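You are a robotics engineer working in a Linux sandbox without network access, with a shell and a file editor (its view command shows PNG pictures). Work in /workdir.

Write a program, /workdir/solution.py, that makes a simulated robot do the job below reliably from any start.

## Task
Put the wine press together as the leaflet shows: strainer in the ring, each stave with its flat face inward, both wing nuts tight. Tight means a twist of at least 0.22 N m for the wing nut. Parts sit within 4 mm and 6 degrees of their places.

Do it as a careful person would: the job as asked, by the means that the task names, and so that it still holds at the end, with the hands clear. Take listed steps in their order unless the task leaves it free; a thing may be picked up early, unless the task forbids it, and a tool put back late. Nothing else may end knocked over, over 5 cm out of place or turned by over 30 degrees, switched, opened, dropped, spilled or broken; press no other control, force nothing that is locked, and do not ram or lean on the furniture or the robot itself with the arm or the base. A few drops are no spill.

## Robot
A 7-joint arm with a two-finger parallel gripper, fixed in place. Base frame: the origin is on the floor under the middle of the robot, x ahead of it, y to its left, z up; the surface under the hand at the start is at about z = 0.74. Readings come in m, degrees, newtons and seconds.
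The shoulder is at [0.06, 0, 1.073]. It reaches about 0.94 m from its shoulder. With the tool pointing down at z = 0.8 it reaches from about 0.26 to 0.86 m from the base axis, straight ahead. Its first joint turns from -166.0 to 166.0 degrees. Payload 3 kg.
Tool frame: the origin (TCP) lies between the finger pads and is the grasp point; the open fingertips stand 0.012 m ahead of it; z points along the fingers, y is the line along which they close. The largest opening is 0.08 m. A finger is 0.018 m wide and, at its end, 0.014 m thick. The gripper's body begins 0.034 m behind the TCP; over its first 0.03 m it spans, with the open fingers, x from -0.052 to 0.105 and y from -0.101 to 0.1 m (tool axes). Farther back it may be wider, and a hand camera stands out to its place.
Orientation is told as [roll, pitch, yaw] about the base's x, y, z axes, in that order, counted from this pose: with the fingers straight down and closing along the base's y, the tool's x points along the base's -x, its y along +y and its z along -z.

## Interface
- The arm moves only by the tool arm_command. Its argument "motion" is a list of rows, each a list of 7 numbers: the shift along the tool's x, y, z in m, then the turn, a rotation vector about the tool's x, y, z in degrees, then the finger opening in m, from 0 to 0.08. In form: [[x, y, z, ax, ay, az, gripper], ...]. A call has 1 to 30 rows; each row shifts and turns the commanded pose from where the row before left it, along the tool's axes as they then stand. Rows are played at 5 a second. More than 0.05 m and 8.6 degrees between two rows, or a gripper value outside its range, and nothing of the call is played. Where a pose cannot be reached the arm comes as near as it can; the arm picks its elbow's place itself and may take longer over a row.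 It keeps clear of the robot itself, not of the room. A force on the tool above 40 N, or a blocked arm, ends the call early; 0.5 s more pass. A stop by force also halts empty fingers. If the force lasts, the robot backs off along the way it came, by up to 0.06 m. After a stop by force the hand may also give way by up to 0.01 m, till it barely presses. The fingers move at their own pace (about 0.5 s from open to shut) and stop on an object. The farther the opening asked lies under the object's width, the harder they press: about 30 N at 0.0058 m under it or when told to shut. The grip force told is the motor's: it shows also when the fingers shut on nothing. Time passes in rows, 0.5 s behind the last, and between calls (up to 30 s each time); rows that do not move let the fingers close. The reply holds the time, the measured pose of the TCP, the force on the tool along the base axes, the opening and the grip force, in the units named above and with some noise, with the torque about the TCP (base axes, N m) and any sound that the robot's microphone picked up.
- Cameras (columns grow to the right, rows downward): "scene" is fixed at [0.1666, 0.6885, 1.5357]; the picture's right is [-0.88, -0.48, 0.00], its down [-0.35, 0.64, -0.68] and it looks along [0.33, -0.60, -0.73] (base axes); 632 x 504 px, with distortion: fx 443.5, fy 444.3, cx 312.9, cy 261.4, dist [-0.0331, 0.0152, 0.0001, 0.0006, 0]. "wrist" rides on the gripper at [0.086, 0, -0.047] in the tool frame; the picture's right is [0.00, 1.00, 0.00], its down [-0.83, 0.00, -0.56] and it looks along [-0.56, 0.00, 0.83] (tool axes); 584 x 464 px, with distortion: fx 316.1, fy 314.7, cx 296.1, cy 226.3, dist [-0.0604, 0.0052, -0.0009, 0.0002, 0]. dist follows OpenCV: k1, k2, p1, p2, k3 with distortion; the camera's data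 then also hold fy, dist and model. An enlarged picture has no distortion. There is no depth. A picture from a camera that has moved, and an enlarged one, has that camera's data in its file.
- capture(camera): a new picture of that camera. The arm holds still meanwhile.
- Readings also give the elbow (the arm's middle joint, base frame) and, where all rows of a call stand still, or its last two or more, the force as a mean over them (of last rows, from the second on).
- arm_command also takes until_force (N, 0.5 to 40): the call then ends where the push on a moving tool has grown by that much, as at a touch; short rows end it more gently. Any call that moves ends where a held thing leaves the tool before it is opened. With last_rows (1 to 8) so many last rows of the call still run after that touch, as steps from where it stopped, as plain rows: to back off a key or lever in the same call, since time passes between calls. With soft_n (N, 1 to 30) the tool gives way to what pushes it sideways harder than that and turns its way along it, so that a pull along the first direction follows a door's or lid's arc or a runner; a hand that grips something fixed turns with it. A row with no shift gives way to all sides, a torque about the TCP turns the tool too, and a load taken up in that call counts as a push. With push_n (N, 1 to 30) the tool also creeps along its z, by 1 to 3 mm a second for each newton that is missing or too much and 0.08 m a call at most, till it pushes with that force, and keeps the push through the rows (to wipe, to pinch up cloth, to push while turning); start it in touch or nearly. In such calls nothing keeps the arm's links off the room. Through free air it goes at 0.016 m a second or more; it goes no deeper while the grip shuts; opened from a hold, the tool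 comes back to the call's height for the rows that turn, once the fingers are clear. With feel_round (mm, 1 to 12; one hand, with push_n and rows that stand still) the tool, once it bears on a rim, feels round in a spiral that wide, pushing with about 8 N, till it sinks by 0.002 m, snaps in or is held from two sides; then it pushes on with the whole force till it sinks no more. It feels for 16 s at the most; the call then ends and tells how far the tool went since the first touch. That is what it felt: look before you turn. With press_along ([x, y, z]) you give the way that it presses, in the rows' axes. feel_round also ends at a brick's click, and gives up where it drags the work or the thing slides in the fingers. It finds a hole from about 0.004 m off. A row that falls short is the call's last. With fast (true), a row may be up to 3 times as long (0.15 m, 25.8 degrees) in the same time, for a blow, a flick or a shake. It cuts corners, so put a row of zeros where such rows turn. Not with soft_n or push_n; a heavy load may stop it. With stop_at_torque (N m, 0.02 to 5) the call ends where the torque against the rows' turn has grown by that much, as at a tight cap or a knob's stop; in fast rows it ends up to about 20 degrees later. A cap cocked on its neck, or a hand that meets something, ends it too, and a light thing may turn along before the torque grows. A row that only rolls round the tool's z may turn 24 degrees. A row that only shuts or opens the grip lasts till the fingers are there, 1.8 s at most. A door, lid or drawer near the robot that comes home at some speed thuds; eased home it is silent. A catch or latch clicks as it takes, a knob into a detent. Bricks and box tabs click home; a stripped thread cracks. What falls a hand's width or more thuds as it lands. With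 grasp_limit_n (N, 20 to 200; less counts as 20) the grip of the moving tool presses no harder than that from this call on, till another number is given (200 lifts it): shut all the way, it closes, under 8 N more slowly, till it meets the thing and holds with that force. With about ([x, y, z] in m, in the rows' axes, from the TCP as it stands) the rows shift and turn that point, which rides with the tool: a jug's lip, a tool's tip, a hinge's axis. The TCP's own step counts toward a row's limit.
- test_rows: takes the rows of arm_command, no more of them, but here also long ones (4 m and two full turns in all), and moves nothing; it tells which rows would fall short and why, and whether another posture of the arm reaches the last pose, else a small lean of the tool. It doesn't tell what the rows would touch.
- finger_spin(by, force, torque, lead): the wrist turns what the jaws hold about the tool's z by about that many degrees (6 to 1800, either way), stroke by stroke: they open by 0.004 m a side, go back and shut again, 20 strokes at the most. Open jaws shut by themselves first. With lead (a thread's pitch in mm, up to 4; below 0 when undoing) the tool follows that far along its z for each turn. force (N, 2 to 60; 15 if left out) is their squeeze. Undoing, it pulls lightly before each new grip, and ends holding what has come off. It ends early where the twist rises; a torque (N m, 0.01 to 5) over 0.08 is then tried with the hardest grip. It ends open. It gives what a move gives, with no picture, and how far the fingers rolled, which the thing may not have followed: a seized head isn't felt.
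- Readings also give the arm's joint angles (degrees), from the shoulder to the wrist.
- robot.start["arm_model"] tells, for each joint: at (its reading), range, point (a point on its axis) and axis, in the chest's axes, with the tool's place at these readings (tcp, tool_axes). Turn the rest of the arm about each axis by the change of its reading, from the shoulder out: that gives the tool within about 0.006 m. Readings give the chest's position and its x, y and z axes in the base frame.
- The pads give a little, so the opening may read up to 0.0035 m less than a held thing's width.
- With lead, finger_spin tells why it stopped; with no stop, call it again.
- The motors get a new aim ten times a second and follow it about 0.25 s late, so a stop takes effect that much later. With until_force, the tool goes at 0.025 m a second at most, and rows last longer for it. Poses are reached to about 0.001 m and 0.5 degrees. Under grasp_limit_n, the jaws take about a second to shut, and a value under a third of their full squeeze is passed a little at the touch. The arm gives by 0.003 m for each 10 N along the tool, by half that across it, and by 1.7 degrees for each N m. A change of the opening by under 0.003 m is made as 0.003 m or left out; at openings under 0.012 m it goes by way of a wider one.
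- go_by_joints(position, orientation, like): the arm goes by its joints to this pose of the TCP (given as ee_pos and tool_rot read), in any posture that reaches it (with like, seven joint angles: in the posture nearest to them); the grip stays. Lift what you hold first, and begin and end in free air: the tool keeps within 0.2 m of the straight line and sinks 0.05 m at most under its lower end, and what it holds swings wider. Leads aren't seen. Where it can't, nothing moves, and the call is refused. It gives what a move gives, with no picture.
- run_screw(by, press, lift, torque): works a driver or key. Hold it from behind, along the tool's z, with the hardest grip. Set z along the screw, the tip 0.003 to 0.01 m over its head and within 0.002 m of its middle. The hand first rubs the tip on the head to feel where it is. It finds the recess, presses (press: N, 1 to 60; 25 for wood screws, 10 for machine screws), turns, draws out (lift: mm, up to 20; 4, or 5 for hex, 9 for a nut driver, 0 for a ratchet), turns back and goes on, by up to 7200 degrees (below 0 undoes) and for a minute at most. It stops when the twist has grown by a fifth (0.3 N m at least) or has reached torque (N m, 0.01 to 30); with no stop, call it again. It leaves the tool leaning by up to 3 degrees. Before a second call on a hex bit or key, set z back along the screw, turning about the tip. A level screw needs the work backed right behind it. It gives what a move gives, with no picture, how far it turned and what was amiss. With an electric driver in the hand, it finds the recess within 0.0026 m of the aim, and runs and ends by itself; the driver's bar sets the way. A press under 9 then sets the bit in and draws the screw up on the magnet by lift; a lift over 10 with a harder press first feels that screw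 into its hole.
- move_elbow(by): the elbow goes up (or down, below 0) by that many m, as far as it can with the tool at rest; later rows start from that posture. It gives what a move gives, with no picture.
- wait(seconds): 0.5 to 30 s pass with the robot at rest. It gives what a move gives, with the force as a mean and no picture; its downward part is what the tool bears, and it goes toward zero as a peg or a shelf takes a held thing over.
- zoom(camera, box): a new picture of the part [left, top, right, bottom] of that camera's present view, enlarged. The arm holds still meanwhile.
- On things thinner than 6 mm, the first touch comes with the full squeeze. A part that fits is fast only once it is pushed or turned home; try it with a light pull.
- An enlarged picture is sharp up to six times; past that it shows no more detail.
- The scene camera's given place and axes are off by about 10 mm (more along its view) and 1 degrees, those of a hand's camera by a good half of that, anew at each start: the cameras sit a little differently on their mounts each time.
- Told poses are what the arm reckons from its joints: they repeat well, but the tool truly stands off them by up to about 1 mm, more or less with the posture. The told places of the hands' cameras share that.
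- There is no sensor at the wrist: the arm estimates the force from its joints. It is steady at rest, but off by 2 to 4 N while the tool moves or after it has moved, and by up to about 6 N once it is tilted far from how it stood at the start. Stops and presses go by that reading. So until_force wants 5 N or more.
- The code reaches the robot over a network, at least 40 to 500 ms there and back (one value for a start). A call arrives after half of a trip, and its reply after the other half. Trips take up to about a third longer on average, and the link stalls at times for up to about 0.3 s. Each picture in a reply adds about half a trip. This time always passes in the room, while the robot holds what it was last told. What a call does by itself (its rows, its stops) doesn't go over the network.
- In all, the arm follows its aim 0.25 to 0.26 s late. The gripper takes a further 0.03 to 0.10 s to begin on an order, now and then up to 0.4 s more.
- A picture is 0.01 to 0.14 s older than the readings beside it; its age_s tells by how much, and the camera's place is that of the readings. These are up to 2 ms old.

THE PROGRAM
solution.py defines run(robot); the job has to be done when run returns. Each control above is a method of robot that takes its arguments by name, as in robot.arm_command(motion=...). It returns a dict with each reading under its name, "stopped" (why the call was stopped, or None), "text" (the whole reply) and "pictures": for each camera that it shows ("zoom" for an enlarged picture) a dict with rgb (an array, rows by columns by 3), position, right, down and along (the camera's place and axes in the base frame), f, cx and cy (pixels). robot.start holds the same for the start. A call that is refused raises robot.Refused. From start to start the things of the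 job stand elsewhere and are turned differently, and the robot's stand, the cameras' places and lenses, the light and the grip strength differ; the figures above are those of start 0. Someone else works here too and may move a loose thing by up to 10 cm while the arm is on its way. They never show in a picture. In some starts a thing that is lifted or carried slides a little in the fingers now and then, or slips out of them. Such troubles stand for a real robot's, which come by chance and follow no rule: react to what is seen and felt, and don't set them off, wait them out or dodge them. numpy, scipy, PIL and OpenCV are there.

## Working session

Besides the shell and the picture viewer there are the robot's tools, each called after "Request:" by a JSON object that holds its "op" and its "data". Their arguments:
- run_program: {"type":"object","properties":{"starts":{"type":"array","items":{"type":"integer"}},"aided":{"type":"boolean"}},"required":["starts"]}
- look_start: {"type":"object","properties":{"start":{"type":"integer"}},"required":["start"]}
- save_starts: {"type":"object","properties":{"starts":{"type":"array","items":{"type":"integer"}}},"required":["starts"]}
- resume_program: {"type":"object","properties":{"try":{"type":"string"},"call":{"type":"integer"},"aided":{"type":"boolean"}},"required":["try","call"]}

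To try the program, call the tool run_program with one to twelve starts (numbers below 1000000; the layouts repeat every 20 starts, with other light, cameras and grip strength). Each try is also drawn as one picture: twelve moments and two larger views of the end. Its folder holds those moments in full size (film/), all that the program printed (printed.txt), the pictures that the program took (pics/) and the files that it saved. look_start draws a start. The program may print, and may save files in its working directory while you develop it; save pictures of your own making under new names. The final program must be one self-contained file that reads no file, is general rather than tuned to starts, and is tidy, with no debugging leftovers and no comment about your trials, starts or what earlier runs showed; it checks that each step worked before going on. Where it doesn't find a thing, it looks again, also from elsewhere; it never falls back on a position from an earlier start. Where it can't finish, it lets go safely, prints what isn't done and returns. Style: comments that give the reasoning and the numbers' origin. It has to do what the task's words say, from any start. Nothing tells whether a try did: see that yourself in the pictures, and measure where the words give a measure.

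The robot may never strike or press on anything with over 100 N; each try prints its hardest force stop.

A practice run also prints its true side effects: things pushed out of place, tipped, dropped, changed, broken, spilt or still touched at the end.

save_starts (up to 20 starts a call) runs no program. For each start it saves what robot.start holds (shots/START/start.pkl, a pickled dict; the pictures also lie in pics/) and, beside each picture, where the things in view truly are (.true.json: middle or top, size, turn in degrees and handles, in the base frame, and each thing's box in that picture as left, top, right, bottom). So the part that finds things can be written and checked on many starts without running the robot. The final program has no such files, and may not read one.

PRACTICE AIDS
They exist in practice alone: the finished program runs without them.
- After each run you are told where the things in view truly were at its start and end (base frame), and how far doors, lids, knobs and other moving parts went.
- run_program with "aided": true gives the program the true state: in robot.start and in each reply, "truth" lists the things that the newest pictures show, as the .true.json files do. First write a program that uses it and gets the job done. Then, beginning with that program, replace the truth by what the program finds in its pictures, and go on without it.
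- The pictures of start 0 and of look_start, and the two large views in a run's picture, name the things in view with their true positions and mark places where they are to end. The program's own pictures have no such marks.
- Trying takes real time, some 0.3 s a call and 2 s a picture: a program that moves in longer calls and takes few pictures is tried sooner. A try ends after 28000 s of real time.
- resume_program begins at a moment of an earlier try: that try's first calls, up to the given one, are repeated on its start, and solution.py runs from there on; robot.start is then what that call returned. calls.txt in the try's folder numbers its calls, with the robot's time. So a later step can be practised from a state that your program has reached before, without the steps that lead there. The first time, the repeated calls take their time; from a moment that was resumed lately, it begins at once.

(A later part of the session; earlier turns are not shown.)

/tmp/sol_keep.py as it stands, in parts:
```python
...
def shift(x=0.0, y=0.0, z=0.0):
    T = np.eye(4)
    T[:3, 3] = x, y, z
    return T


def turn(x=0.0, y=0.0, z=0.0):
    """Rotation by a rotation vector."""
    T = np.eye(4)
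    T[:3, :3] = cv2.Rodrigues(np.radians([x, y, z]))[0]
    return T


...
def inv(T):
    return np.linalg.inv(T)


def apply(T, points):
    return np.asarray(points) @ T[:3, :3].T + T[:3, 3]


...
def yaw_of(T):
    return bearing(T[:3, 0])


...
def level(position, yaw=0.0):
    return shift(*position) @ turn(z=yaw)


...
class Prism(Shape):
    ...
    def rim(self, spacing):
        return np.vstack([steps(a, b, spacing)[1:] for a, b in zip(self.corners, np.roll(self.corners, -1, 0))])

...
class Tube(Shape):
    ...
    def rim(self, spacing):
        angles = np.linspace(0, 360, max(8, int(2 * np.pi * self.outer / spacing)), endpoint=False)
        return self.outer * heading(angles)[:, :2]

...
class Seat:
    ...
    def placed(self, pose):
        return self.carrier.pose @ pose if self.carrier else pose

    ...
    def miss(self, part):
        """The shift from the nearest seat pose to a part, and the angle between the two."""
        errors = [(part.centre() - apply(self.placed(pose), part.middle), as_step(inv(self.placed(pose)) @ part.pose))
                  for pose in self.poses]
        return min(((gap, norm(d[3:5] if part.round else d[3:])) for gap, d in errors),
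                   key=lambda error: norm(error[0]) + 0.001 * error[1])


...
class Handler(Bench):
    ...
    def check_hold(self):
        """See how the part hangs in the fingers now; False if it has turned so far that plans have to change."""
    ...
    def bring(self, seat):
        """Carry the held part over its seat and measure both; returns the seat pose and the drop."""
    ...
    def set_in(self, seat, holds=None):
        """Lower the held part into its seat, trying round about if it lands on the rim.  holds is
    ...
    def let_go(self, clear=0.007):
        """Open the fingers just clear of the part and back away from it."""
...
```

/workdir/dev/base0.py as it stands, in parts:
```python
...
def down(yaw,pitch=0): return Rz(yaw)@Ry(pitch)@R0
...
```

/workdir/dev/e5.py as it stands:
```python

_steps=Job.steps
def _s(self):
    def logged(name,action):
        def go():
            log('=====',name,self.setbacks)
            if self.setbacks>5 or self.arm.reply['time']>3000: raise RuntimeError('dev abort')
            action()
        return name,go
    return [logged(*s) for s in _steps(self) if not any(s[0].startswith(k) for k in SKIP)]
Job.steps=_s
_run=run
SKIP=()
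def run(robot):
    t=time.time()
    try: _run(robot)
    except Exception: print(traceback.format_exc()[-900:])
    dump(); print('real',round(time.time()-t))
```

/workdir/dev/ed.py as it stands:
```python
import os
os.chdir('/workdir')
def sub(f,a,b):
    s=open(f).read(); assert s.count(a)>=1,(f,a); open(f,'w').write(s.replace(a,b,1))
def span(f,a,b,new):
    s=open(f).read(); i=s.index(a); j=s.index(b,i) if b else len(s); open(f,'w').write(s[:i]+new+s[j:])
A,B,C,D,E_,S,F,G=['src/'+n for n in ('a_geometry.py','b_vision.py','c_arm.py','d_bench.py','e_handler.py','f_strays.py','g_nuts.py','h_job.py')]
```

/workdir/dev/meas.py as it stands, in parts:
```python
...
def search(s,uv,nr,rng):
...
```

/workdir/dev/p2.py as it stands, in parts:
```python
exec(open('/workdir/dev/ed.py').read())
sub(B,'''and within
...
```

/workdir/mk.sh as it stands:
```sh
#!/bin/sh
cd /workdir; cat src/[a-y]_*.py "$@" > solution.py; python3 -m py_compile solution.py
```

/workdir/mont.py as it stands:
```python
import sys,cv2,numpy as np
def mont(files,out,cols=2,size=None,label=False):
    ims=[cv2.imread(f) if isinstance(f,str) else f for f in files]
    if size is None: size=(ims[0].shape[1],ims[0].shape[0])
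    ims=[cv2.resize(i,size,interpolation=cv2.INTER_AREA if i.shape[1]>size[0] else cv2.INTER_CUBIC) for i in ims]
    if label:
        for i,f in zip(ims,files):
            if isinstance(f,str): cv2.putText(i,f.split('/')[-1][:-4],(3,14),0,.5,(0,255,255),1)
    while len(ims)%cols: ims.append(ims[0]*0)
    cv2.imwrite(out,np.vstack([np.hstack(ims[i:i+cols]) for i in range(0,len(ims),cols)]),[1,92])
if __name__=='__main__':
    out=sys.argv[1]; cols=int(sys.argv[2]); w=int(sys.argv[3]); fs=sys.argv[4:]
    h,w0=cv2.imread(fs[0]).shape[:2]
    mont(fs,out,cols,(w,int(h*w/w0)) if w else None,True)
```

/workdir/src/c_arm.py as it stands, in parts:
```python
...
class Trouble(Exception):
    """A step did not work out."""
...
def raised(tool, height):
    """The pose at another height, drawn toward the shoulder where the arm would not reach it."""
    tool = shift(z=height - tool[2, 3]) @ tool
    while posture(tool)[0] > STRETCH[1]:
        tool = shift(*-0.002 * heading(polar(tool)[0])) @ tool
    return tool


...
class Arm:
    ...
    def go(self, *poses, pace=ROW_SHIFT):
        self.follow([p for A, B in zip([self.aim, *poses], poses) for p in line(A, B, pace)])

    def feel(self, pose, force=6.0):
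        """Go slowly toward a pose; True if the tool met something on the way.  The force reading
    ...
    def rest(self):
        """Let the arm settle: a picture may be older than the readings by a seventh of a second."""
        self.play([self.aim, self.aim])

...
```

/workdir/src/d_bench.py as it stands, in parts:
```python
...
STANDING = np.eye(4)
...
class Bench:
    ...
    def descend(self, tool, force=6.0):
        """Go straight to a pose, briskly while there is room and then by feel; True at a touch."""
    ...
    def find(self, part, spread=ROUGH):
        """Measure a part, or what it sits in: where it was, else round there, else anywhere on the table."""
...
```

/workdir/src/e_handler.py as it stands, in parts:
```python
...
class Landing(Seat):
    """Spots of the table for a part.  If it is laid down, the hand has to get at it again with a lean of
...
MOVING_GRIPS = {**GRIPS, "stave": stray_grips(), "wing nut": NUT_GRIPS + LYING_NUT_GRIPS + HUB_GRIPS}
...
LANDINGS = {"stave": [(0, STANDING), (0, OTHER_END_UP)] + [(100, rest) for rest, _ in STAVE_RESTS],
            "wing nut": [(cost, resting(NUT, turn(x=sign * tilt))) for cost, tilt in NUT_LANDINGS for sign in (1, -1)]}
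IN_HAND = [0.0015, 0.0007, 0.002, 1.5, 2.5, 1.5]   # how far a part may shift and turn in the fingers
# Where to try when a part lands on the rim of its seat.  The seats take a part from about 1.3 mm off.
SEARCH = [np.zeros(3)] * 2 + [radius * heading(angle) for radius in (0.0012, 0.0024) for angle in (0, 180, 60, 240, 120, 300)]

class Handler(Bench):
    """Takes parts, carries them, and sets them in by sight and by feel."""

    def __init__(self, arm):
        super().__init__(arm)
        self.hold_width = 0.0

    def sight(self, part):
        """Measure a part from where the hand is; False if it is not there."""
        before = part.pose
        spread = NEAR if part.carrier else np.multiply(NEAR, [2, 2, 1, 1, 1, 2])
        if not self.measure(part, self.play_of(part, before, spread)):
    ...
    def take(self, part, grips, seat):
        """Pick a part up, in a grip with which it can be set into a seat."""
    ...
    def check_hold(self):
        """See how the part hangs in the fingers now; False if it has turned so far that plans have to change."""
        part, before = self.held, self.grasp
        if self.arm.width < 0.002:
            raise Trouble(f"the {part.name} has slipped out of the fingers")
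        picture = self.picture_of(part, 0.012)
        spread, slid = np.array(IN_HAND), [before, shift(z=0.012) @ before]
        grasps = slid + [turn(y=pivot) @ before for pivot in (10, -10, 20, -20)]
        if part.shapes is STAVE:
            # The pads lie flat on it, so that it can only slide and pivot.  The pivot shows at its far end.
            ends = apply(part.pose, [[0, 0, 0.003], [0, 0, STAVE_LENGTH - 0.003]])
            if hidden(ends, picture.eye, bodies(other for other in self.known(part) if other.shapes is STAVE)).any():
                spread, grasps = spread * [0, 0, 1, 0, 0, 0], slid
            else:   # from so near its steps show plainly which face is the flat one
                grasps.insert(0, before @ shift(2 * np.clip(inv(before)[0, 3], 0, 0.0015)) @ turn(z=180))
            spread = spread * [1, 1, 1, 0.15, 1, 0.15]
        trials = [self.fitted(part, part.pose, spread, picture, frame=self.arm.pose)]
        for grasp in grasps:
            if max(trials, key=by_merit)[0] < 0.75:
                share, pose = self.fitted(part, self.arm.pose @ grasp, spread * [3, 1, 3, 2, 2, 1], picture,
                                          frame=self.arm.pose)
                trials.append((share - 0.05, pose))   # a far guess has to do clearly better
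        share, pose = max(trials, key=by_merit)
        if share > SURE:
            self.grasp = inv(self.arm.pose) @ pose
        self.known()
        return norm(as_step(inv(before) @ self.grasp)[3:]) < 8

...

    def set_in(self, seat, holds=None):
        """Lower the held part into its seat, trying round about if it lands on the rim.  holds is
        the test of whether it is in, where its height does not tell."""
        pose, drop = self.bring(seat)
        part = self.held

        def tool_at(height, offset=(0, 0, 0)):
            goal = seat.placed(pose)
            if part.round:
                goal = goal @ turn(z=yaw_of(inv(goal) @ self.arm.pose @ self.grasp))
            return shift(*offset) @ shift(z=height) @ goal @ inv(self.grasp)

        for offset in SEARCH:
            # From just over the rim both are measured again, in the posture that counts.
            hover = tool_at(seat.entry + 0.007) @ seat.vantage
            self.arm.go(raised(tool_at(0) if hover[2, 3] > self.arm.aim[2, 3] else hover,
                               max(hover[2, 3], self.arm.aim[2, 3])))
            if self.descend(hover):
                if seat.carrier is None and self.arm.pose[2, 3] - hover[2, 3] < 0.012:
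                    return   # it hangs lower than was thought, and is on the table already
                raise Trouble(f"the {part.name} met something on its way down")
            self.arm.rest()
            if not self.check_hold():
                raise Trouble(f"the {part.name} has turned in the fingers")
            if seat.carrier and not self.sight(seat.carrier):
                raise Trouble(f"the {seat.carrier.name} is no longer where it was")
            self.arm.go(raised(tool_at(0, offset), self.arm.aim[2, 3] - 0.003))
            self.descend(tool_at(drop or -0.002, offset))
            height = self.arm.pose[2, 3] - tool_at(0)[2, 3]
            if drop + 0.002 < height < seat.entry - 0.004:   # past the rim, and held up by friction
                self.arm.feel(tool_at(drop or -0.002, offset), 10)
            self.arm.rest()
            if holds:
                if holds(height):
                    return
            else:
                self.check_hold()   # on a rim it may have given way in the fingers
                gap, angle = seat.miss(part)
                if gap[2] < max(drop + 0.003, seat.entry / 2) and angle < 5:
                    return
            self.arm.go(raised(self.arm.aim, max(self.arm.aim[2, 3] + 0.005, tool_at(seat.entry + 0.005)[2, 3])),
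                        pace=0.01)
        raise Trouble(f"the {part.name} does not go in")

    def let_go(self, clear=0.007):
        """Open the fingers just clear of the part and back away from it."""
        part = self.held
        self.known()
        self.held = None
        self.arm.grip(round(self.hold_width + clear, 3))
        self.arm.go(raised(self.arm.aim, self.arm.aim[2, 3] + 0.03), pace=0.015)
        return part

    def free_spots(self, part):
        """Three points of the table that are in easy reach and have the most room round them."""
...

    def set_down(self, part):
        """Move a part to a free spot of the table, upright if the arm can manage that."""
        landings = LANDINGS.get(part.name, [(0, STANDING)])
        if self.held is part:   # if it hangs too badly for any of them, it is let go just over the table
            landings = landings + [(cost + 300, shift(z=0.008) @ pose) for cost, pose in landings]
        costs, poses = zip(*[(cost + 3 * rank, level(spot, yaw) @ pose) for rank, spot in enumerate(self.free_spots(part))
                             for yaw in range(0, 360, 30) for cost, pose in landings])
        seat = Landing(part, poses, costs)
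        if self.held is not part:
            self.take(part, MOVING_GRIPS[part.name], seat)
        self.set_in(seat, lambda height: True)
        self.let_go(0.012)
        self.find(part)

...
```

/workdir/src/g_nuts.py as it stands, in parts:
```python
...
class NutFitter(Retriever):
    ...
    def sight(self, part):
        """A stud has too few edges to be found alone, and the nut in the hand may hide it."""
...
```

View /workdir/v/a.jpg

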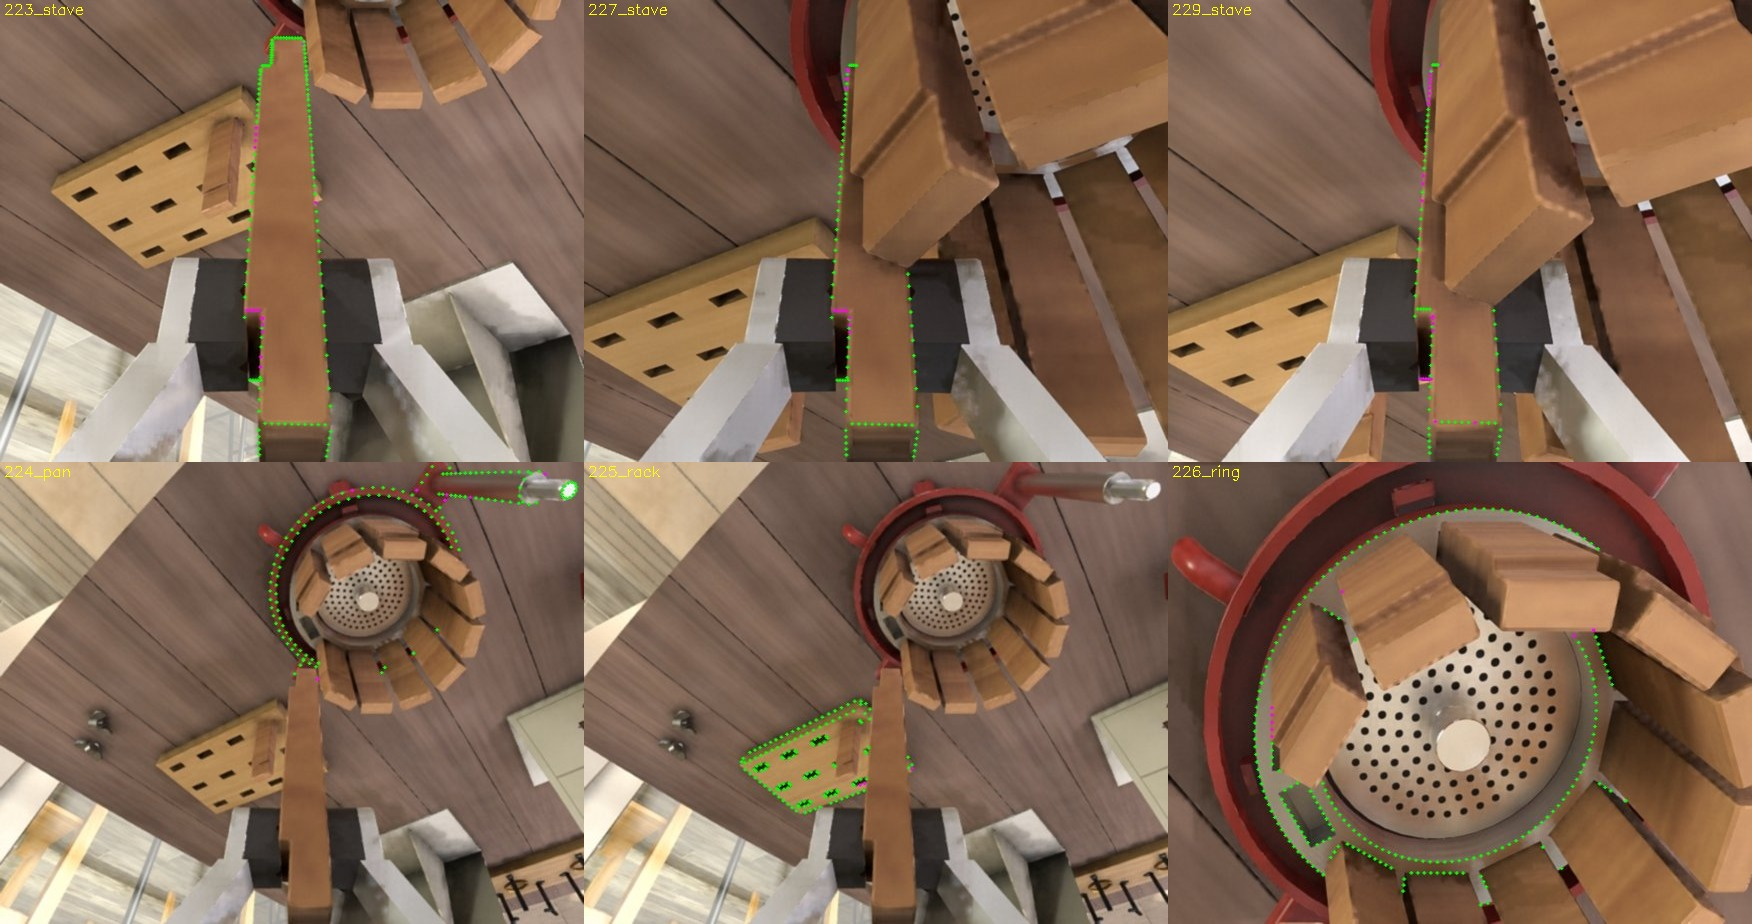

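```bash
cd /workdir; cat > dev/t30.py <<'E'
import glob,re,collections,sys
C=collections.defaultdict(list)
for f in sorted(sum((glob.glob(f'runs/{p}_*/log.txt') for p in sys.argv[1:]),[])):
    step='';n=0;on=False;L=[]
    for l in open(f):
        if '=====' in l: step=l.split('=====')[1].strip()
        if re.search(r'\d bring ',l): 
            if not on: n=0;L=[]
            on=True
        if on and 'feel True' in l: n+=1; L.append(re.search(r'left \[(.*?)\]',l).group(1).split()[-1])
        if on and 'set_in' in l:
            on=False
            if n: print(f[5:-8],step,n,'FAIL' if '!!' in l else '',L)
            C[step.split()[0]].append(n)
for k,v in C.items(): print(k,collections.Counter(v))
E
python3 dev/t30.py 029 030 031 032 033 034
```

```text
029_start1 stave 2 0 1  ['-1.5']
029_start1 stave 3 0 1  ['-1.9']
029_start1 stave 9 0 1  ['-17.']
029_start1 crossbar 0 1  ['-2.8']
029_start15 ring 0 1  ['-3.9']
029_start15 stave 2 1 2 FAIL ['-17.4', '-4.6']
029_start15 stave 2 1 1 FAIL ['-7.6']
029_start15 stave 2 3 1 FAIL ['-8.1']
029_start15 stave 2 3 1 FAIL ['-8.5']
029_start15 stave 2 5 1 FAIL ['-8.1']
029_start15 stave 2 5 1 FAIL ['-8.6']
030_start10 stave 2 0 1  ['-1.9']
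030_start10 stave 3 0 1  ['-28.5']
030_start10 stave 5 0 1  ['-15.9']
030_start10 stave 7 0 1  ['-2.7']
030_start10 stave 8 0 1  ['-17.']
030_start10 stave 10 0 1  ['-17.2']
030_start10 wing nut 1 0 3  ['-3.2', '-3.4', '-3.8']
030_start10 wing nut 2 1 1  ['-2.8']
030_start14 stave 3 0 1  ['-16.1']
030_start14 stave 4 0 1  ['-17.7']
030_start14 stave 7 0 1  ['-16.7']
030_start14 stave 10 0 1  ['-2.2']
030_start14 stave 11 0 2  ['-19.2', '-3.7']
030_start15 stave 9 0 1  ['-17.']
030_start19 stave 2 0 1  ['-2.4']
030_start19 stave 2 0 1  ['-1.9']
030_start19 crossbar 0 1  ['-2.7']
030_start19 wing nut 1 0 1  ['-3.1']
030_start19 wing nut 2 1 2  ['-4.5', '-4.1']
034_start14 stave 8 0 1  ['-1.8']
034_start14 stave 9 0 1  ['-15.9']
034_start14 stave 11 0 14 FAIL ['-20.', '-17.8', '-17.8', '-18.2', '-18.6', '-19.5', '-18.2', '-18.5', '-18.1', '-18.2', '-19.1', '-19.4', '-18.3', '-20.']
034_start14 stave 12 0 1  ['-1.9']
034_start14 laying out a wing nut 0 1  ['-1.9']
034_start14 wing nut 1 0 1  ['-2.5']
034_start14 wing nut 2 0 1  ['-2.3']
034_start15 stave 2 0 1  ['-17.4']
034_start15 stave 4 0 1  ['-16.6']
034_start15 stave 8 0 1  ['-16.3']
034_start15 stave 10 1 1  ['-2.6']
034_start15 wing nut 1 0 1  ['-3.1']
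034_start2 stave 3 0 1  ['-1.9']
034_start2 stave 5 0 1  ['-1.6']
034_start2 stave 8 0 2  ['-17.4', '-1.8']
034_start2 stave 11 0 15 FAIL ['-17.', '-16.8', '-16.9', '-17.4', '-17.6', '-17.9', '-17.5', '-17.7', '-17.6', '-17.8', '-19.2', '-12.2', '-12.2', '-18.', '-18.6']
034_start2 stave 12 0 1  ['-16.7']
034_start2 wing nut 1 2 1  ['-2.9']
034_start2 wing nut 2 0 1  ['-3.']
034_start3 stave 4 0 1  ['-17.5']
034_start3 stave 7 0 2  ['-16.9', '-1.8']
034_start3 stave 8 0 1  ['-1.8']
034_start3 stave 9 0 2  ['-17.', '-2.1']
034_start3 stave 10 0 1  ['-1.9']
034_start3 stave 11 0 1  ['-2.1']
034_start3 wing nut 2 0 1  ['-2.7']
034_start4 strainer 0 1  ['-1.8']
034_start4 stave 1 0 2  ['-17.1', '-1.6']
034_start4 stave 3 0 1  ['-16.4']
034_start4 stave 4 0 1  ['-15.9']
034_start4 stave 8 0 1  ['-2.1']
034_start4 stave 9 0 1  ['-1.8']
034_start4 stave 11 0 1  ['-2.1']
034_start4 crossbar 0 1  ['-2.3']
ring Counter({0: 10, 1: 1})
strainer Counter({0: 10, 1: 1})
stave Counter({0: 86, 1: 40, 2: 6, 14: 1, 15: 1})
hoop Counter({0: 10})
crossbar Counter({0: 7, 1: 3})
wing Counter({0: 49, 1: 8, 3: 1, 2: 1})
laying Counter({0: 9, 1: 1})
```

```bash
cd /workdir; python3 mont.py v/a.jpg 3 584 runs/034_start14/200_stave.jpg runs/034_start14/205_stave.jpg runs/034_start14/202_stave.jpg;  grep -n "does not go in" -A12 runs/034_start14/log.txt | cut -c1-190 | head -50
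```

```text
575: 813.6 !! set_in the stave does not go in
576- 816.1 recover  2s 
577- 816.1 ===== stave 11 1
578- 816.1   choose 0.3s cost 0 open 0.018 [[0.52, -48.19, 1.47, 2.32]]
579- 819.1   fit 306_stave pic 188 HELD 0.89 [-6.3 -0.  -0.7][-3.9 -0.1 -0. ] [[0.4356 0.3604 0.9517] yaw -95.0 lean 3.9]
580- 819.1   fit 307_pan pic 189  0.83 [-0.1 -0.5  0.1][0. 0. 0.] [[0.4473 0.4166 0.7398] yaw -57.3 lean 0.0]
581- 819.1 review  1s True
582- 819.1   fit 308_ring pic 190  1.0 [-0.2  0.2  0.5][ 0.  -0.  -0.1] [[0.4459 0.4172 0.7857] yaw -34.8 lean 0.2]
583- 819.1 bring  5s 
584- 826.7   feel False left [ 0.3 -0.7 -1. ] | p [0.4411 0.3598 0.8993] pol [-49.  -1.  -0.] F [1.4, 1.7, -1.1] T [-0.13, 0.2, 0.16] w 0.0124 
585- 827.8   fit 309_stave pic 191 HELD 0.29 [-0.   0.   0.4][ 0.  0. -0.] [[0.4408 0.3612 0.814 ] yaw -95.0 lean 0.2]
586- 827.8   fit 310_stave pic 191 HELD 0.24 [-0.   0.   0.5][ 0.  0. -0.] [[0.4408 0.3612 0.8141] yaw -95.0 lean 0.2]
587- 827.8   fit 311_stave pic 191 HELD 0.31 [-0.3  0.1 11.6][ 0.  0. -0.] [[0.4408 0.3612 0.8133] yaw -95.0 lean 0.2]
```

View /workdir/v/a.jpg

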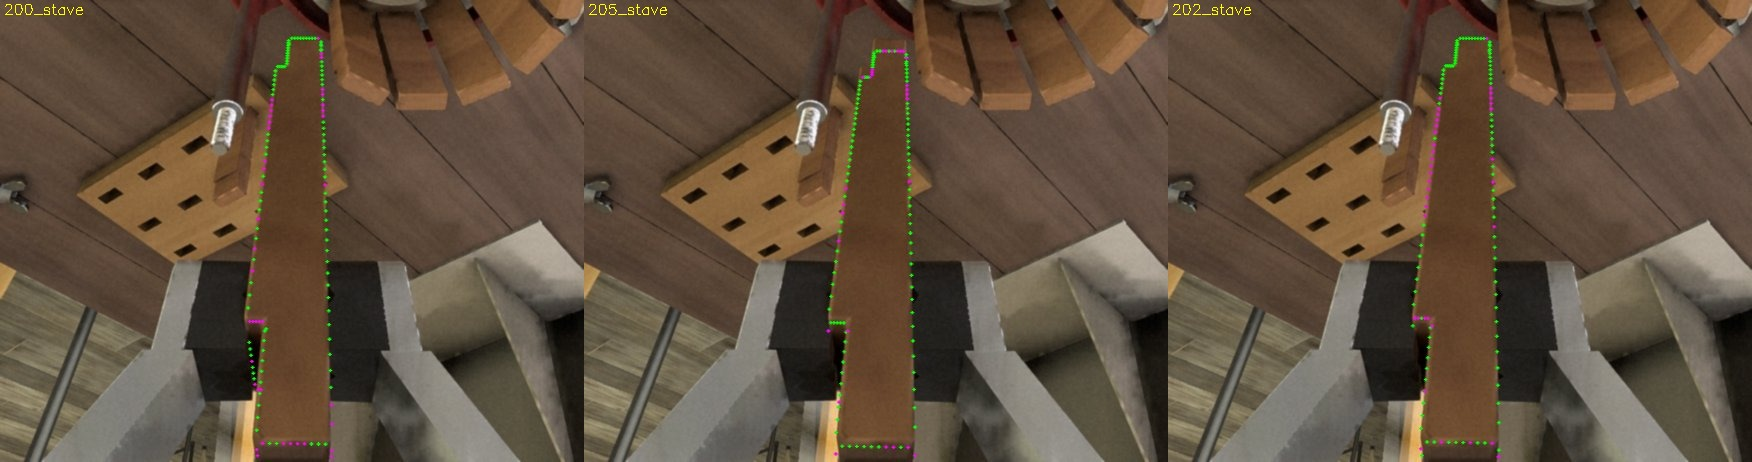

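```bash
cd /workdir; cat > /tmp/p.py <<'E'
exec(open('/workdir/dev/ed.py').read())
sub(E_,"trials.append((share - 0.05, pose))","trials.append((share - 0.1, pose))")
span(E_,"# Where to try when a part lands","\n\n\nclass Handler",'''# Rounds of tries for a part that lands on the rim of its seat, in level axes with x as the hand's.
# The seats take a part from about 1.3 mm off.
SEARCH = [[(0, 0), (0, 0)], [(0, 0), (0.0015, 0), (-0.0015, 0)], [(0, 0), (0, 0.0013), (0, -0.0013)],
          [(0, 0), (0.003, 0), (-0.003, 0)]]''')
span(E_,"    def set_in(self, seat, holds=None):","    def let_go(",'''    def set_in(self, seat, holds=None):
        """Lower the held part into its seat, trying round about if it lands on the rim.  It may pivot there,
        which shows only where it hangs free, so each round of tries begins from above."""
        for offsets in SEARCH:
            pose, drop = self.bring(seat)
            ahead = turn(z=yaw_of(self.arm.aim))
            if any(self.lower(seat, pose, drop, apply(ahead, [x, y, 0]), holds) for x, y in offsets):
                return
        raise Trouble(f"the {self.held.name} does not go in")

    def lower(self, seat, pose, drop, offset, holds):
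        """One try at a seat; True if the part is in.  holds is the test of that, where its height does not tell."""
        arm, part = self.arm, self.held

        def tool_at(height, aside=(0, 0, 0)):
            goal = seat.placed(pose)
            if part.round:
                goal = goal @ turn(z=yaw_of(inv(goal) @ arm.pose @ self.grasp))
            return shift(*aside) @ shift(z=height) @ goal @ inv(self.grasp)

        # From just over the rim both are measured again, in the posture that counts.
        hover = tool_at(seat.entry + 0.007) @ seat.vantage
        arm.go(raised(tool_at(0) if hover[2, 3] > arm.aim[2, 3] else hover, max(hover[2, 3], arm.aim[2, 3])))
        if self.descend(hover):
            if seat.carrier is None and arm.pose[2, 3] - hover[2, 3] < 0.012:
                return True   # it hangs lower than was thought, and is on the table already
            raise Trouble(f"the {part.name} met something on its way down")
        arm.rest()
        if not self.check_hold():
            raise Trouble(f"the {part.name} has turned in the fingers")
        if seat.carrier and not self.sight(seat.carrier):
            raise Trouble(f"the {seat.carrier.name} is no longer where it was")
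        arm.go(raised(tool_at(0, offset), arm.aim[2, 3] - 0.003))
        self.descend(tool_at(drop or -0.002, offset))
        height = arm.pose[2, 3] - tool_at(0)[2, 3]
        if drop + 0.002 < height < seat.entry - 0.004:   # past the rim, and held up by friction
            arm.feel(tool_at(drop or -0.002, offset), 10)
        arm.rest()
        if holds:
            done = holds(height)
        else:
            self.check_hold()   # on a rim it may have given way in the fingers
            gap, angle = seat.miss(part)
            done = gap[2] < max(drop + 0.003, seat.entry / 2) and angle < 5
        if not done:
            arm.go(raised(arm.aim, max(arm.aim[2, 3] + 0.005, tool_at(seat.entry + 0.005)[2, 3])), pace=0.01)
        return done

''')
E
python3 /tmp/p.py; grep -n "no pose" -B14 -A12 runs/034_start4/log.txt | cut -c1-200 | head -70
```

```text
547-1057.5 identify wing nut 5s True
548-1057.5 find wing nut 5s 
549-1057.5 find wing nut 5s 
550-1057.5   choose 34.1s cost 100 open 0.058 [[0.59, 67.62, -20.34, 8.37], [0.42, -87.01, 21.97, 1.15], [0.42, 94.0, -29.93, -2.09]]
551-1089.1 review  1s True
552-1089.1   fit 262_wingnut pic 178  0.86 [0.2 0.7 0. ][ 0.3 -0.3  2.1] [[0.491  0.4211 0.7503] yaw 19.9 lean 90.3]
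553-1089.1   fit 263_wingnut pic 178  0.88 [0.2 0.7 0. ][  0.2  -0.3 -15. ] [[0.491  0.4211 0.7503] yaw 19.9 lean 90.3]
554-1089.1   fit 264_wingnut pic 178  0.8 [0.1 0.6 0. ][ 0.2  0.1 15.3] [[0.4909 0.4211 0.7503] yaw 20.3 lean 90.3]
555-1096.4   fit 265_wingnut pic 179  0.84 [-0.3 -0.3 -0.2][0.5 0.1 0.6] [[0.4907 0.4209 0.7501] yaw 20.0 lean 90.8]
556-1096.4   fit 266_wingnut pic 179  0.85 [-0.3 -0.1 -0.3][  0.2  -0.2 -17.1] [[0.4907 0.421  0.75  ] yaw 19.7 lean 90.5]
557-1096.4   fit 267_wingnut pic 179  0.79 [-0.4 -0.3 -0.1][ 0.7  0.7 18.2] [[0.4906 0.4208 0.7502] yaw 20.4 lean 91.1]
558-1101.8   feel False left [0.1 0.  0.3] | p [0.4974 0.4022 0.7558] pol [ 67. -20.   8.] F [0.3, -1.5, 1.9] T [0.09, 0.3, 0.09] w 0.0577 
559-1105.0   grip 0.0 23.7 | p [0.4973 0.4024 0.7558] pol [ 67. -20.   8.] F [0.3, -1.3, 1.8] T [0.09, 0.32, 0.08] w 0.0452 
560-1106.5 take wing nut 49s 
561:1106.5 !! choose no pose of the hand is both in reach and clear
562:1106.5 !! bring no pose of the hand is both in reach and clear
563:1106.5 !! set_in no pose of the hand is both in reach and clear
564:1106.5 !! set_down no pose of the hand is both in reach and clear
565:1106.5 !! lay_out no pose of the hand is both in reach and clear
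566-1109.9 recover  2s 
567-1109.9 ===== laying out a wing nut 1
568-1109.9   choose 1.2s cost 403 open 0.051 [[0.6, 108.68, -20.79, -7.13], [0.6, -72.0, 28.53, 9.27]]
569-1117.3   fit 268_wingnut pic 180 HELD 0.81 [-1.1 -0.7 -0.7][ 0.7  0.4 -0.5] [[-0.0767  0.5788  0.9621] yaw 120.3 lean 90.9]
570-1117.3   fit 269_wingnut pic 180 HELD 0.52 [-1.2 -0.7 -0.8][ 0.9 -0.1  0.4] [[-0.0768  0.5788  0.962 ] yaw 119.8 lean 91.1]
571-1117.3   fit 270_wingnut pic 180 HELD 0.55 [-1.2 -0.7 -0.8][ 0.8  0.4 -0.1] [[-0.0768  0.5788  0.962 ] yaw 120.4 lean 91.0]
572-1117.3 review  1s True
573-1117.3 bring  9s 
574-1124.5   fit 271_wingnut pic 182 HELD 0.81 [ 0.2  0.3 -0.1][-0.1  0.1 -0.9] [[-0.0758  0.5807  0.7657] yaw 120.3 lean 89.7]
575-1124.5   fit 272_wingnut pic 182 HELD 0.5 [ 0.2  0.4 -0.2][-0.  -0.5  0.3] [[-0.0759  0.5807  0.7657] yaw 119.8 lean 90.0]
576-1124.5   fit 273_wingnut pic 182 HELD 0.55 [ 0.1  0.3 -0.3][ 0.2 -0.5 -0.4] [[-0.0759  0.5806  0.7656] yaw 119.7 lean 90.0]
577-1128.1   feel False left [-0.   0.2  0.1] | p [-0.0576  0.5905  0.7631] pol [108. -21.  -7.] F [0.4, -0.7, 0.2] T [-0.03, 0.28, 0.05] w 0.0452 
```

```bash
cd /workdir; cat > /tmp/p.py <<'E'
exec(open('/workdir/dev/ed.py').read())
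span(E_,"    def set_down(self, part):","        self.let_go(0.012)\n        self.find(part)",'''    def landing(self, part):
        """Where and how a part may be set down."""
        landings = LANDINGS.get(part.name, [(0, STANDING)])
        if self.held is part:   # if it hangs too badly for any of them, it is let go just over the table
            landings = landings + [(cost + 300, shift(z=0.008) @ pose) for cost, pose in landings]
        costs, poses = zip(*[(cost + 3 * rank, level(spot, yaw) @ pose)
                             for rank, spot in enumerate(self.free_spots(part))
                             for yaw in range(0, 360, 30) for cost, pose in landings])
        return Landing(part, poses, costs)

    def set_down(self, part):
        """Move a part to a free spot of the table, upright if the arm can manage that."""
        if self.held is not part:
            self.take(part, MOVING_GRIPS[part.name], self.landing(part))
        self.set_in(self.landing(part), lambda height: True)
''')
E
python3 /tmp/p.py; sed -n '/def landing/,/def install/p' src/e_handler.py; ./mk.sh dev/dbg.py dev/e5.py
```

```text
    def landing(self, part):
        """Where and how a part may be set down."""
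        landings = LANDINGS.get(part.name, [(0, STANDING)])
        if self.held is part:   # if it hangs too badly for any of them, it is let go just over the table
            landings = landings + [(cost + 300, shift(z=0.008) @ pose) for cost, pose in landings]
        costs, poses = zip(*[(cost + 3 * rank, level(spot, yaw) @ pose)
                             for rank, spot in enumerate(self.free_spots(part))
                             for yaw in range(0, 360, 30) for cost, pose in landings])
        return Landing(part, poses, costs)

    def set_down(self, part):
        """Move a part to a free spot of the table, upright if the arm can manage that."""
        if self.held is not part:
            self.take(part, MOVING_GRIPS[part.name], self.landing(part))
        self.set_in(self.landing(part), lambda height: True)
        self.let_go(0.012)
        self.find(part)

    def install(self, part, seat, holds=None):
```

Request:
{"op": "run_program", "data": {"starts": [5,15,0,6,7,8]}}

```text
start 5: the program ran to its end; ended at 1622 s after 1102 calls; force stops 0; side effects: none; picture: runs/035_start5/film.png
truly, at the start (base frame, m): press pan middle [0.492, -0.046, 0.838], turned -6.0 degrees; stave ring middle [0.435, 0.163, 0.75], turned -92.0 degrees; round strainer middle [0.449, -0.321, 0.756], turned 180.0 degrees; oak stave middle [0.569, -0.223, 0.798], turned 176.0 degrees; oak stave middle [0.565, -0.279, 0.798], turned 176.0 degrees; oak stave middle [0.561, -0.335, 0.798], turned 176.0 degrees; oak stave middle [0.556, -0.391, 0.798], turned 176.0 degrees; oak stave middle [0.621, -0.227, 0.798], turned 176.0 degrees; oak stave middle [0.617, -0.283, 0.798], turned 176.0 degrees; oak stave middle [0.612, -0.339, 0.798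], turned 176.0 degrees; oak stave middle [0.608, -0.395, 0.798], turned 176.0 degrees; oak stave middle [0.673, -0.232, 0.798], turned 176.0 degrees; oak stave middle [0.669, -0.287, 0.798], turned 176.0 degrees; oak stave middle [0.664, -0.343, 0.798], turned 176.0 degrees; oak stave middle [0.66, -0.399, 0.798], turned 176.0 degrees; basket hoop middle [0.436, 0.434, 0.749], turned 36.0 degrees
truly, at the end (base frame, m): press pan middle [0.492, -0.046, 0.838], turned -6.0 degrees; stave ring middle [0.494, -0.036, 0.795], turned -93.0 degrees; round strainer middle [0.494, -0.035, 0.801], turned -124.0 degrees; oak stave middle [0.543, -0.068, 0.842], turned -33.0 degrees; oak stave middle [0.52, -0.088, 0.842], turned -63.0 degrees; oak stave middle [0.491, -0.094, 0.842], turned -93.0 degrees; oak stave middle [0.435, -0.033, 0.842], turned 177.0 degrees; oak stave middle [0.462, -0.085, 0.842], turned -123.0 degrees; oak stave middle [0.442, -0.062, 0.842], turned -153.0 degrees; oak stave middle [0.445, -0.004, 0.842], turned 146.0 degrees; oak stave middle [0.525, 0.013, 0.842], turned 56.0 degrees; oak stave middle [0.467, 0.017, 0.842], turned 117.0 degrees; oak stave middle [0.497, 0.023, 0.842], turned 86.0 degrees; oak stave middle [0.545, -0.009, 0.842], turned 27.0 degrees; oak stave middle [0.552, -0.039, 0.842], turned -3.0 degrees; basket hoop middle [0.494, -0.036, 0.887], turned -27.0 degrees
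wing nut 1: the fingers did not close on the wing nut
wing nut 1: the wing nut is no longer where it was
The wine press is assembled.
real 1726

start 15: the program ran to its end; ended at 538 s after 510 calls; force stops 0; side effects: none; picture: runs/035_start15/film.png
truly, at the start (base frame, m): press pan middle [0.592, 0.445, 0.838], turned 46.0 degrees; stave ring middle [0.421, 0.298, 0.75], turned 39.0 degrees; round strainer middle [0.533, 0.175, 0.756], turned -175.0 degrees; oak stave middle [0.612, 0.257, 0.798], turned -135.0 degrees; oak stave middle [0.652, 0.217, 0.798], turned -135.0 degrees; oak stave middle [0.691, 0.178, 0.798], turned -135.0 degrees; oak stave middle [0.731, 0.138, 0.798], turned -135.0 degrees; oak stave middle [0.649, 0.294, 0.798], turned -135.0 degrees; oak stave middle [0.689, 0.254, 0.798], turned -135.0 degrees; oak stave middle [0.728, 0.214, 0.798], turned -135.0 degrees; oak stave middle [0.768, 0.175, 0.798], turned -135.0 degrees; oak stave middle [0.686, 0.331, 0.798], turned -135.0 degrees; oak stave middle [0.725, 0.291, 0.798], turned -135.0 degrees; oak stave middle [0.765, 0.251, 0.798], turned -135.0 degrees; oak stave middle [0.804, 0.211, 0.798], turned -135.0 degrees; basket hoop middle [0.086, 0.627, 0.749], turned -25.0 degrees
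truly, at the end (base frame, m): press pan middle [0.573, 0.429, 0.838], turned 47.0 degrees; stave ring middle [0.558, 0.433, 0.8], turned 139.0 degrees; round strainer middle [0.255, 0.44, 0.756], turned 71.0 degrees; oak stave middle [0.612, 0.257, 0.798], turned -135.0 degrees; oak stave middle [0.652, 0.217, 0.798], turned -135.0 degrees; oak stave middle [0.691, 0.178, 0.798], turned -135.0 degrees; oak stave middle [0.731, 0.138, 0.798], turned -135.0 degrees; oak stave middle [0.649, 0.294, 0.798], turned -135.0 degrees; oak stave middle [0.689, 0.254, 0.798], turned -135.0 degrees; oak stave middle [0.728, 0.214, 0.798], turned -135.0 degrees; oak stave middle [0.768, 0.175, 0.798], turned -135.0 degrees; oak stave middle [0.686, 0.331, 0.798], turned -135.0 degrees; oak stave middle [0.725, 0.291, 0.798], turned -135.0 degrees; oak stave middle [0.765, 0.251, 0.798], turned -135.0 degrees; oak stave middle [0.804, 0.211, 0.798], turned -135.0 degrees; basket hoop middle [0.086, 0.627, 0.749], turned -25.0 degrees
strainer: the ring is not where it seems to be
strainer: the ring is not where it seems to be
strainer: the ring is not where it seems to be
strainer: the ring is not where it seems to be
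strainer: the ring is not where it seems to be
strainer: the ring is not where it seems to be
Traceback (most recent call last):
  File "solution.py", line 2241, in run
    try: _run(robot)
         ~~~~^^^^^^^
  File "solution.py", line 2159, in run
    undone = list(itertools.dropwhile(lambda step: job.persist(*step), job.steps()))
  File "solution.py", line 2159, in <lambda>
    undone = list(itertools.dropwhile(lambda step: job.persist(*step), job.steps()))
                                                   ~~~~~~~~~~~^^^^^^^
  File "solution.py", line 2138, in persist
    action()
    ~~~~~~^^
  File "solution.py", line 2232, in go
    if self.setbacks>5 or self.arm.reply['time']>3000: raise RuntimeError('dev abort')
                                                       ^^^^^^^^^^^^^^^^^^^^^^^^^^^^^^^
RuntimeError: dev abort

real 586

start 0: the program ran to its end; ended at 1878 s after 1301 calls; force stops 0; side effects: none; picture: runs/035_start0/film.png
truly, at the start (base frame, m): press pan middle [0.504, -0.05, 0.838], turned 21.0 degrees; stave ring middle [0.352, 0.17, 0.75], turned -94.0 degrees; round strainer middle [0.288, -0.254, 0.756], turned 176.0 degrees; oak stave middle [0.46, -0.297, 0.798], turned -162.0 degrees; oak stave middle [0.477, -0.35, 0.798], turned -162.0 degrees; oak stave middle [0.495, -0.403, 0.798], turned -162.0 degrees; oak stave middle [0.512, -0.457, 0.798], turned -162.0 degrees; oak stave middle [0.509, -0.281, 0.798], turned -162.0 degrees; oak stave middle [0.527, -0.334, 0.798], turned -162.0 degrees; oak stave middle [0.544, -0.387, 0.798], turned -162.0 degrees; oak stave middle [0.561, -0.44, 0.798], turned -162.0 degrees; oak stave middle [0.559, -0.265, 0.798], turned -162.0 degrees; oak stave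 middle [0.576, -0.318, 0.798], turned -162.0 degrees; oak stave middle [0.593, -0.371, 0.798], turned -162.0 degrees; oak stave middle [0.611, -0.424, 0.798], turned -162.0 degrees; basket hoop middle [0.388, 0.365, 0.749], turned -66.0 degrees
truly, at the end (base frame, m): press pan middle [0.503, -0.05, 0.838], turned 20.0 degrees; stave ring middle [0.499, -0.038, 0.795], turned -130.0 degrees; round strainer middle [0.5, -0.038, 0.801], turned -134.0 degrees; oak stave middle [0.519, -0.093, 0.842], turned -70.0 degrees; oak stave middle [0.462, -0.083, 0.842], turned -130.0 degrees; oak stave middle [0.454, -0.001, 0.842], turned 140.0 degrees; oak stave middle [0.536, 0.006, 0.842], turned 50.0 degrees; oak stave middle [0.488, -0.096, 0.842], turned -100.0 degrees; oak stave middle [0.441, -0.028, 0.842], turned 170.0 degrees; oak stave middle [0.509, 0.019, 0.842], turned 80.0 degrees; oak stave middle [0.556, -0.049, 0.842], turned -10.0 degrees; oak stave middle [0.444, -0.058, 0.842], turned -160.0 degrees; oak stave middle [0.479, 0.017, 0.842], turned 109.0 degrees; oak stave middle [0.554, -0.019, 0.842], turned 20.0 degrees; oak stave middle [0.543, -0.076, 0.842], turned -40.0 degrees; basket hoop middle [0.498, -0.038, 0.888], turned -167.0 degrees
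ring: the arm did not get to its aim (stopped in row 4: the held thing left the tool; the commanded pose is now the measured one)
hoop: the arm did not get to its aim (stopped in row 3: the held thing left the tool; the commanded pose is now the measured one)
laying out a wing nut: the wing nut is no longer where it was
laying out a wing nut: the arm did not get to its aim (stopped in row 9: the held thing left the tool; the commanded pose is now the measured one)
laying out a wing nut: the arm did not get to its aim (stopped in row 11: the held thing left the tool; the commanded pose is now the measured one)
wing nut 2: the arm did not get to its aim (stopped in row 4: the held thing left the tool; the commanded pose is now the measured one)
wing nut 2: the arm did not get to its aim (out of reach)
The wine press is assembled.
real 1954

start 6: the program ran to its end; ended at 1500 s after 1080 calls; force stops 0; side effects: none; picture: runs/035_start6/film.png
truly, at the start (base frame, m): press pan middle [0.451, 0.355, 0.838], turned -136.0 degrees; stave ring middle [0.235, 0.505, 0.75], turned 112.0 degrees; round strainer middle [0.848, 0.114, 0.756], turned -29.0 degrees; oak stave middle [0.642, 0.332, 0.798], turned -154.0 degrees; oak stave middle [0.667, 0.281, 0.798], turned -154.0 degrees; oak stave middle [0.691, 0.231, 0.798], turned -154.0 degrees; oak stave middle [0.716, 0.18, 0.798], turned -154.0 degrees; oak stave middle [0.689, 0.354, 0.798], turned -154.0 degrees; oak stave middle [0.714, 0.304, 0.798], turned -154.0 degrees; oak stave middle [0.738, 0.253, 0.798], turned -154.0 degrees; oak stave middle [0.762, 0.203, 0.798], turned -154.0 degrees; oak stave middle [0.736, 0.377, 0.798], turned -154.0 degrees; oak stave middle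 [0.76, 0.327, 0.798], turned -154.0 degrees; oak stave middle [0.785, 0.276, 0.798], turned -154.0 degrees; oak stave middle [0.809, 0.226, 0.798], turned -154.0 degrees; basket hoop middle [0.06, 0.615, 0.749], turned -24.0 degrees
truly, at the end (base frame, m): press pan middle [0.451, 0.355, 0.838], turned -136.0 degrees; stave ring middle [0.459, 0.346, 0.795], turned 45.0 degrees; round strainer middle [0.459, 0.347, 0.801], turned 110.0 degrees; oak stave middle [0.418, 0.305, 0.842], turned -136.0 degrees; oak stave middle [0.444, 0.29, 0.842], turned -105.0 degrees; oak stave middle [0.403, 0.332, 0.842], turned -165.0 degrees; oak stave middle [0.403, 0.362, 0.842], turned 165.0 degrees; oak stave middle [0.445, 0.403, 0.842], turned 104.0 degrees; oak stave middle [0.419, 0.388, 0.842], turned 135.0 degrees; oak stave middle [0.475, 0.403, 0.842], turned 75.0 degrees; oak stave middle [0.501, 0.387, 0.842], turned 44.0 degrees; oak stave middle [0.516, 0.331, 0.842], turned -15.0 degrees; oak stave middle [0.516, 0.361, 0.842], turned 15.0 degrees; oak stave middle [0.5, 0.305, 0.842], turned -46.0 degrees; oak stave middle [0.474, 0.29, 0.842], turned -75.0 degrees; basket hoop middle [0.459, 0.347, 0.887], turned -69.0 degrees
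crossbar: the arm did not get to its aim (stopped in row 1: the held thing left the tool; the commanded pose is now the measured one)
wing nut 2: the arm did not get to its aim (stopped in row 4: the held thing left the tool; the commanded pose is now the measured one)
The wine press is assembled.
real 1630

start 7: the program ran to its end; ended at 1564 s after 1238 calls; force stops 0; side effects: none; picture: runs/035_start7/film.png
truly, at the start (base frame, m): press pan middle [0.365, 0.415, 0.838], turned -55.0 degrees; stave ring middle [0.138, 0.5, 0.75], turned -43.0 degrees; round strainer middle [0.509, 0.088, 0.756], turned -38.0 degrees; oak stave middle [0.51, 0.308, 0.798], turned -134.0 degrees; oak stave middle [0.55, 0.269, 0.798], turned -134.0 degrees; oak stave middle [0.59, 0.23, 0.798], turned -134.0 degrees; oak stave middle [0.63, 0.191, 0.798], turned -134.0 degrees; oak stave middle [0.546, 0.345, 0.798], turned -134.0 degrees; oak stave middle [0.586, 0.306, 0.798], turned -134.0 degrees; oak stave middle [0.626, 0.267, 0.798], turned -134.0 degrees; oak stave middle [0.666, 0.228, 0.798], turned -134.0 degrees; oak stave middle [0.582, 0.382, 0.798], turned -134.0 degrees; oak stave middle [0.622, 0.343, 0.798], turned -134.0 degrees; oak stave middle [0.662, 0.304, 0.798], turned -134.0 degrees; oak stave middle [0.703, 0.265, 0.798], turned -134.0 degrees; basket hoop middle [-0.071, 0.674, 0.749], turned -40.0 degrees
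truly, at the end (base frame, m): press pan middle [0.364, 0.415, 0.838], turned -54.0 degrees; stave ring middle [0.373, 0.421, 0.795], turned -85.0 degrees; round strainer middle [0.373, 0.421, 0.801], turned 30.0 degrees; oak stave middle [0.378, 0.363, 0.842], turned -85.0 degrees; oak stave middle [0.348, 0.368, 0.842], turned -115.0 degrees; oak stave middle [0.325, 0.387, 0.842], turned -145.0 degrees; oak stave middle [0.319, 0.445, 0.842], turned 156.0 degrees; oak stave middle [0.314, 0.415, 0.842], turned -175.0 degrees; oak stave middle [0.339, 0.469, 0.842], turned 125.0 degrees; oak stave middle [0.367, 0.479, 0.842], turned 96.0 degrees; oak stave middle [0.42, 0.455, 0.842], turned 36.0 degrees; oak stave middle [0.397, 0.474, 0.842], turned 65.0 degrees; oak stave middle [0.431, 0.426, 0.842], turned 6.0 degrees; oak stave middle [0.406, 0.374, 0.842], turned -54.0 degrees; basket hoop middle [0.372, 0.42, 0.888], turned -94.0 degrees; press crossbar middle [0.373, 0.422, 0.943], turned 126.0 degrees
finding the parts: the ring was not to be seen from enough sides
finding the parts: the ring was not to be seen from enough sides
finding the parts: the ring was not to be seen from enough sides
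finding the parts: the ring was not to be seen from enough sides
wing nut 2: the arm did not get to its aim (out of reach)
wing nut 2: the arm did not get to its aim (out of reach)
The wine press is assembled.
real 1696

start 8: the program ran to its end; ended at 3016 s after 2008 calls; force stops 0; side effects: none; picture: runs/035_start8/film.png
truly, at the start (base frame, m): press pan middle [0.374, 0.428, 0.838], turned 21.0 degrees; stave ring middle [0.144, 0.559, 0.75], turned 50.0 degrees; round strainer middle [0.473, 0.169, 0.756], turned 178.0 degrees; oak stave middle [0.539, 0.279, 0.798], turned -121.0 degrees; oak stave middle [0.587, 0.251, 0.798], turned -121.0 degrees; oak stave middle [0.635, 0.222, 0.798], turned -121.0 degrees; oak stave middle [0.684, 0.194, 0.798], turned -121.0 degrees; oak stave middle [0.566, 0.324, 0.798], turned -121.0 degrees; oak stave middle [0.614, 0.296, 0.798], turned -121.0 degrees; oak stave middle [0.662, 0.267, 0.798], turned -121.0 degrees; oak stave middle [0.71, 0.239, 0.798], turned -121.0 degrees; oak stave middle [0.592, 0.369, 0.798], turned -121.0 degrees; oak stave middle [0.64, 0.34, 0.798], turned -121.0 degrees; oak stave middle [0.688, 0.312, 0.798], turned -121.0 degrees; oak stave middle [0.737, 0.283, 0.798], turned -121.0 degrees; basket hoop middle [-0.038, 0.701, 0.749], turned -11.0 degrees
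truly, at the end (base frame, m): press pan middle [0.374, 0.428, 0.838], turned 21.0 degrees; stave ring middle [0.37, 0.438, 0.795], turned 20.0 degrees; round strainer middle [0.37, 0.439, 0.801], turned -156.0 degrees; oak stave middle [0.332, 0.394, 0.842], turned -130.0 degrees; oak stave middle [0.315, 0.418, 0.842], turned -160.0 degrees; oak stave middle [0.325, 0.476, 0.842], turned 140.0 degrees; oak stave middle [0.312, 0.449, 0.842], turned 170.0 degrees; oak stave middle [0.35, 0.493, 0.842], turned 110.0 degrees; oak stave middle [0.425, 0.458, 0.842], turned 20.0 degrees; oak stave middle [0.359, 0.379, 0.842], turned -100.0 degrees; oak stave middle [0.427, 0.428, 0.842], turned -10.0 degrees; oak stave middle [0.414, 0.401, 0.842], turned -40.0 degrees; oak stave middle [0.368, 0.439, 0.823], turned 24.0 degrees; basket hoop middle [-0.038, 0.701, 0.749], turned -11.0 degrees; press crossbar middle [0.215, 0.708, 0.803], turned 134.0 degrees; leaflet middle [0.386, 0.797, 0.873], turned -44.0 degrees
strainer: the arm did not get to its aim (stopped in row 9: the held thing left the tool; the commanded pose is now the measured one)
stave 1: the arm did not get to its aim (stopped in row 4: the held thing left the tool; the commanded pose is now the measured one)
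stave 1: the hand met something on its way to the stave
stave 2: the stave is no longer where it was
stave 11: the stave is not where it seems to be
stave 12: the stave is nowhere to be seen
stave 12: the stave is nowhere to be seen
stave 12: the stave is nowhere to be seen
Traceback (most recent call last):
  File "solution.py", line 2241, in run
    try: _run(robot)
         ~~~~^^^^^^^
  File "solution.py", line 2159, in run
    undone = list(itertools.dropwhile(lambda step: job.persist(*step), job.steps()))
  File "solution.py", line 2159, in <lambda>
    undone = list(itertools.dropwhile(lambda step: job.persist(*step), job.steps()))
                                                   ~~~~~~~~~~~^^^^^^^
  File "solution.py", line 2138, in persist
    action()
    ~~~~~~^^
  File "solution.py", line 2232, in go
    if self.setbacks>5 or self.arm.reply['time']>3000: raise RuntimeError('dev abort')
                                                       ^^^^^^^^^^^^^^^^^^^^^^^^^^^^^^^
RuntimeError: dev abort

real 2379
```

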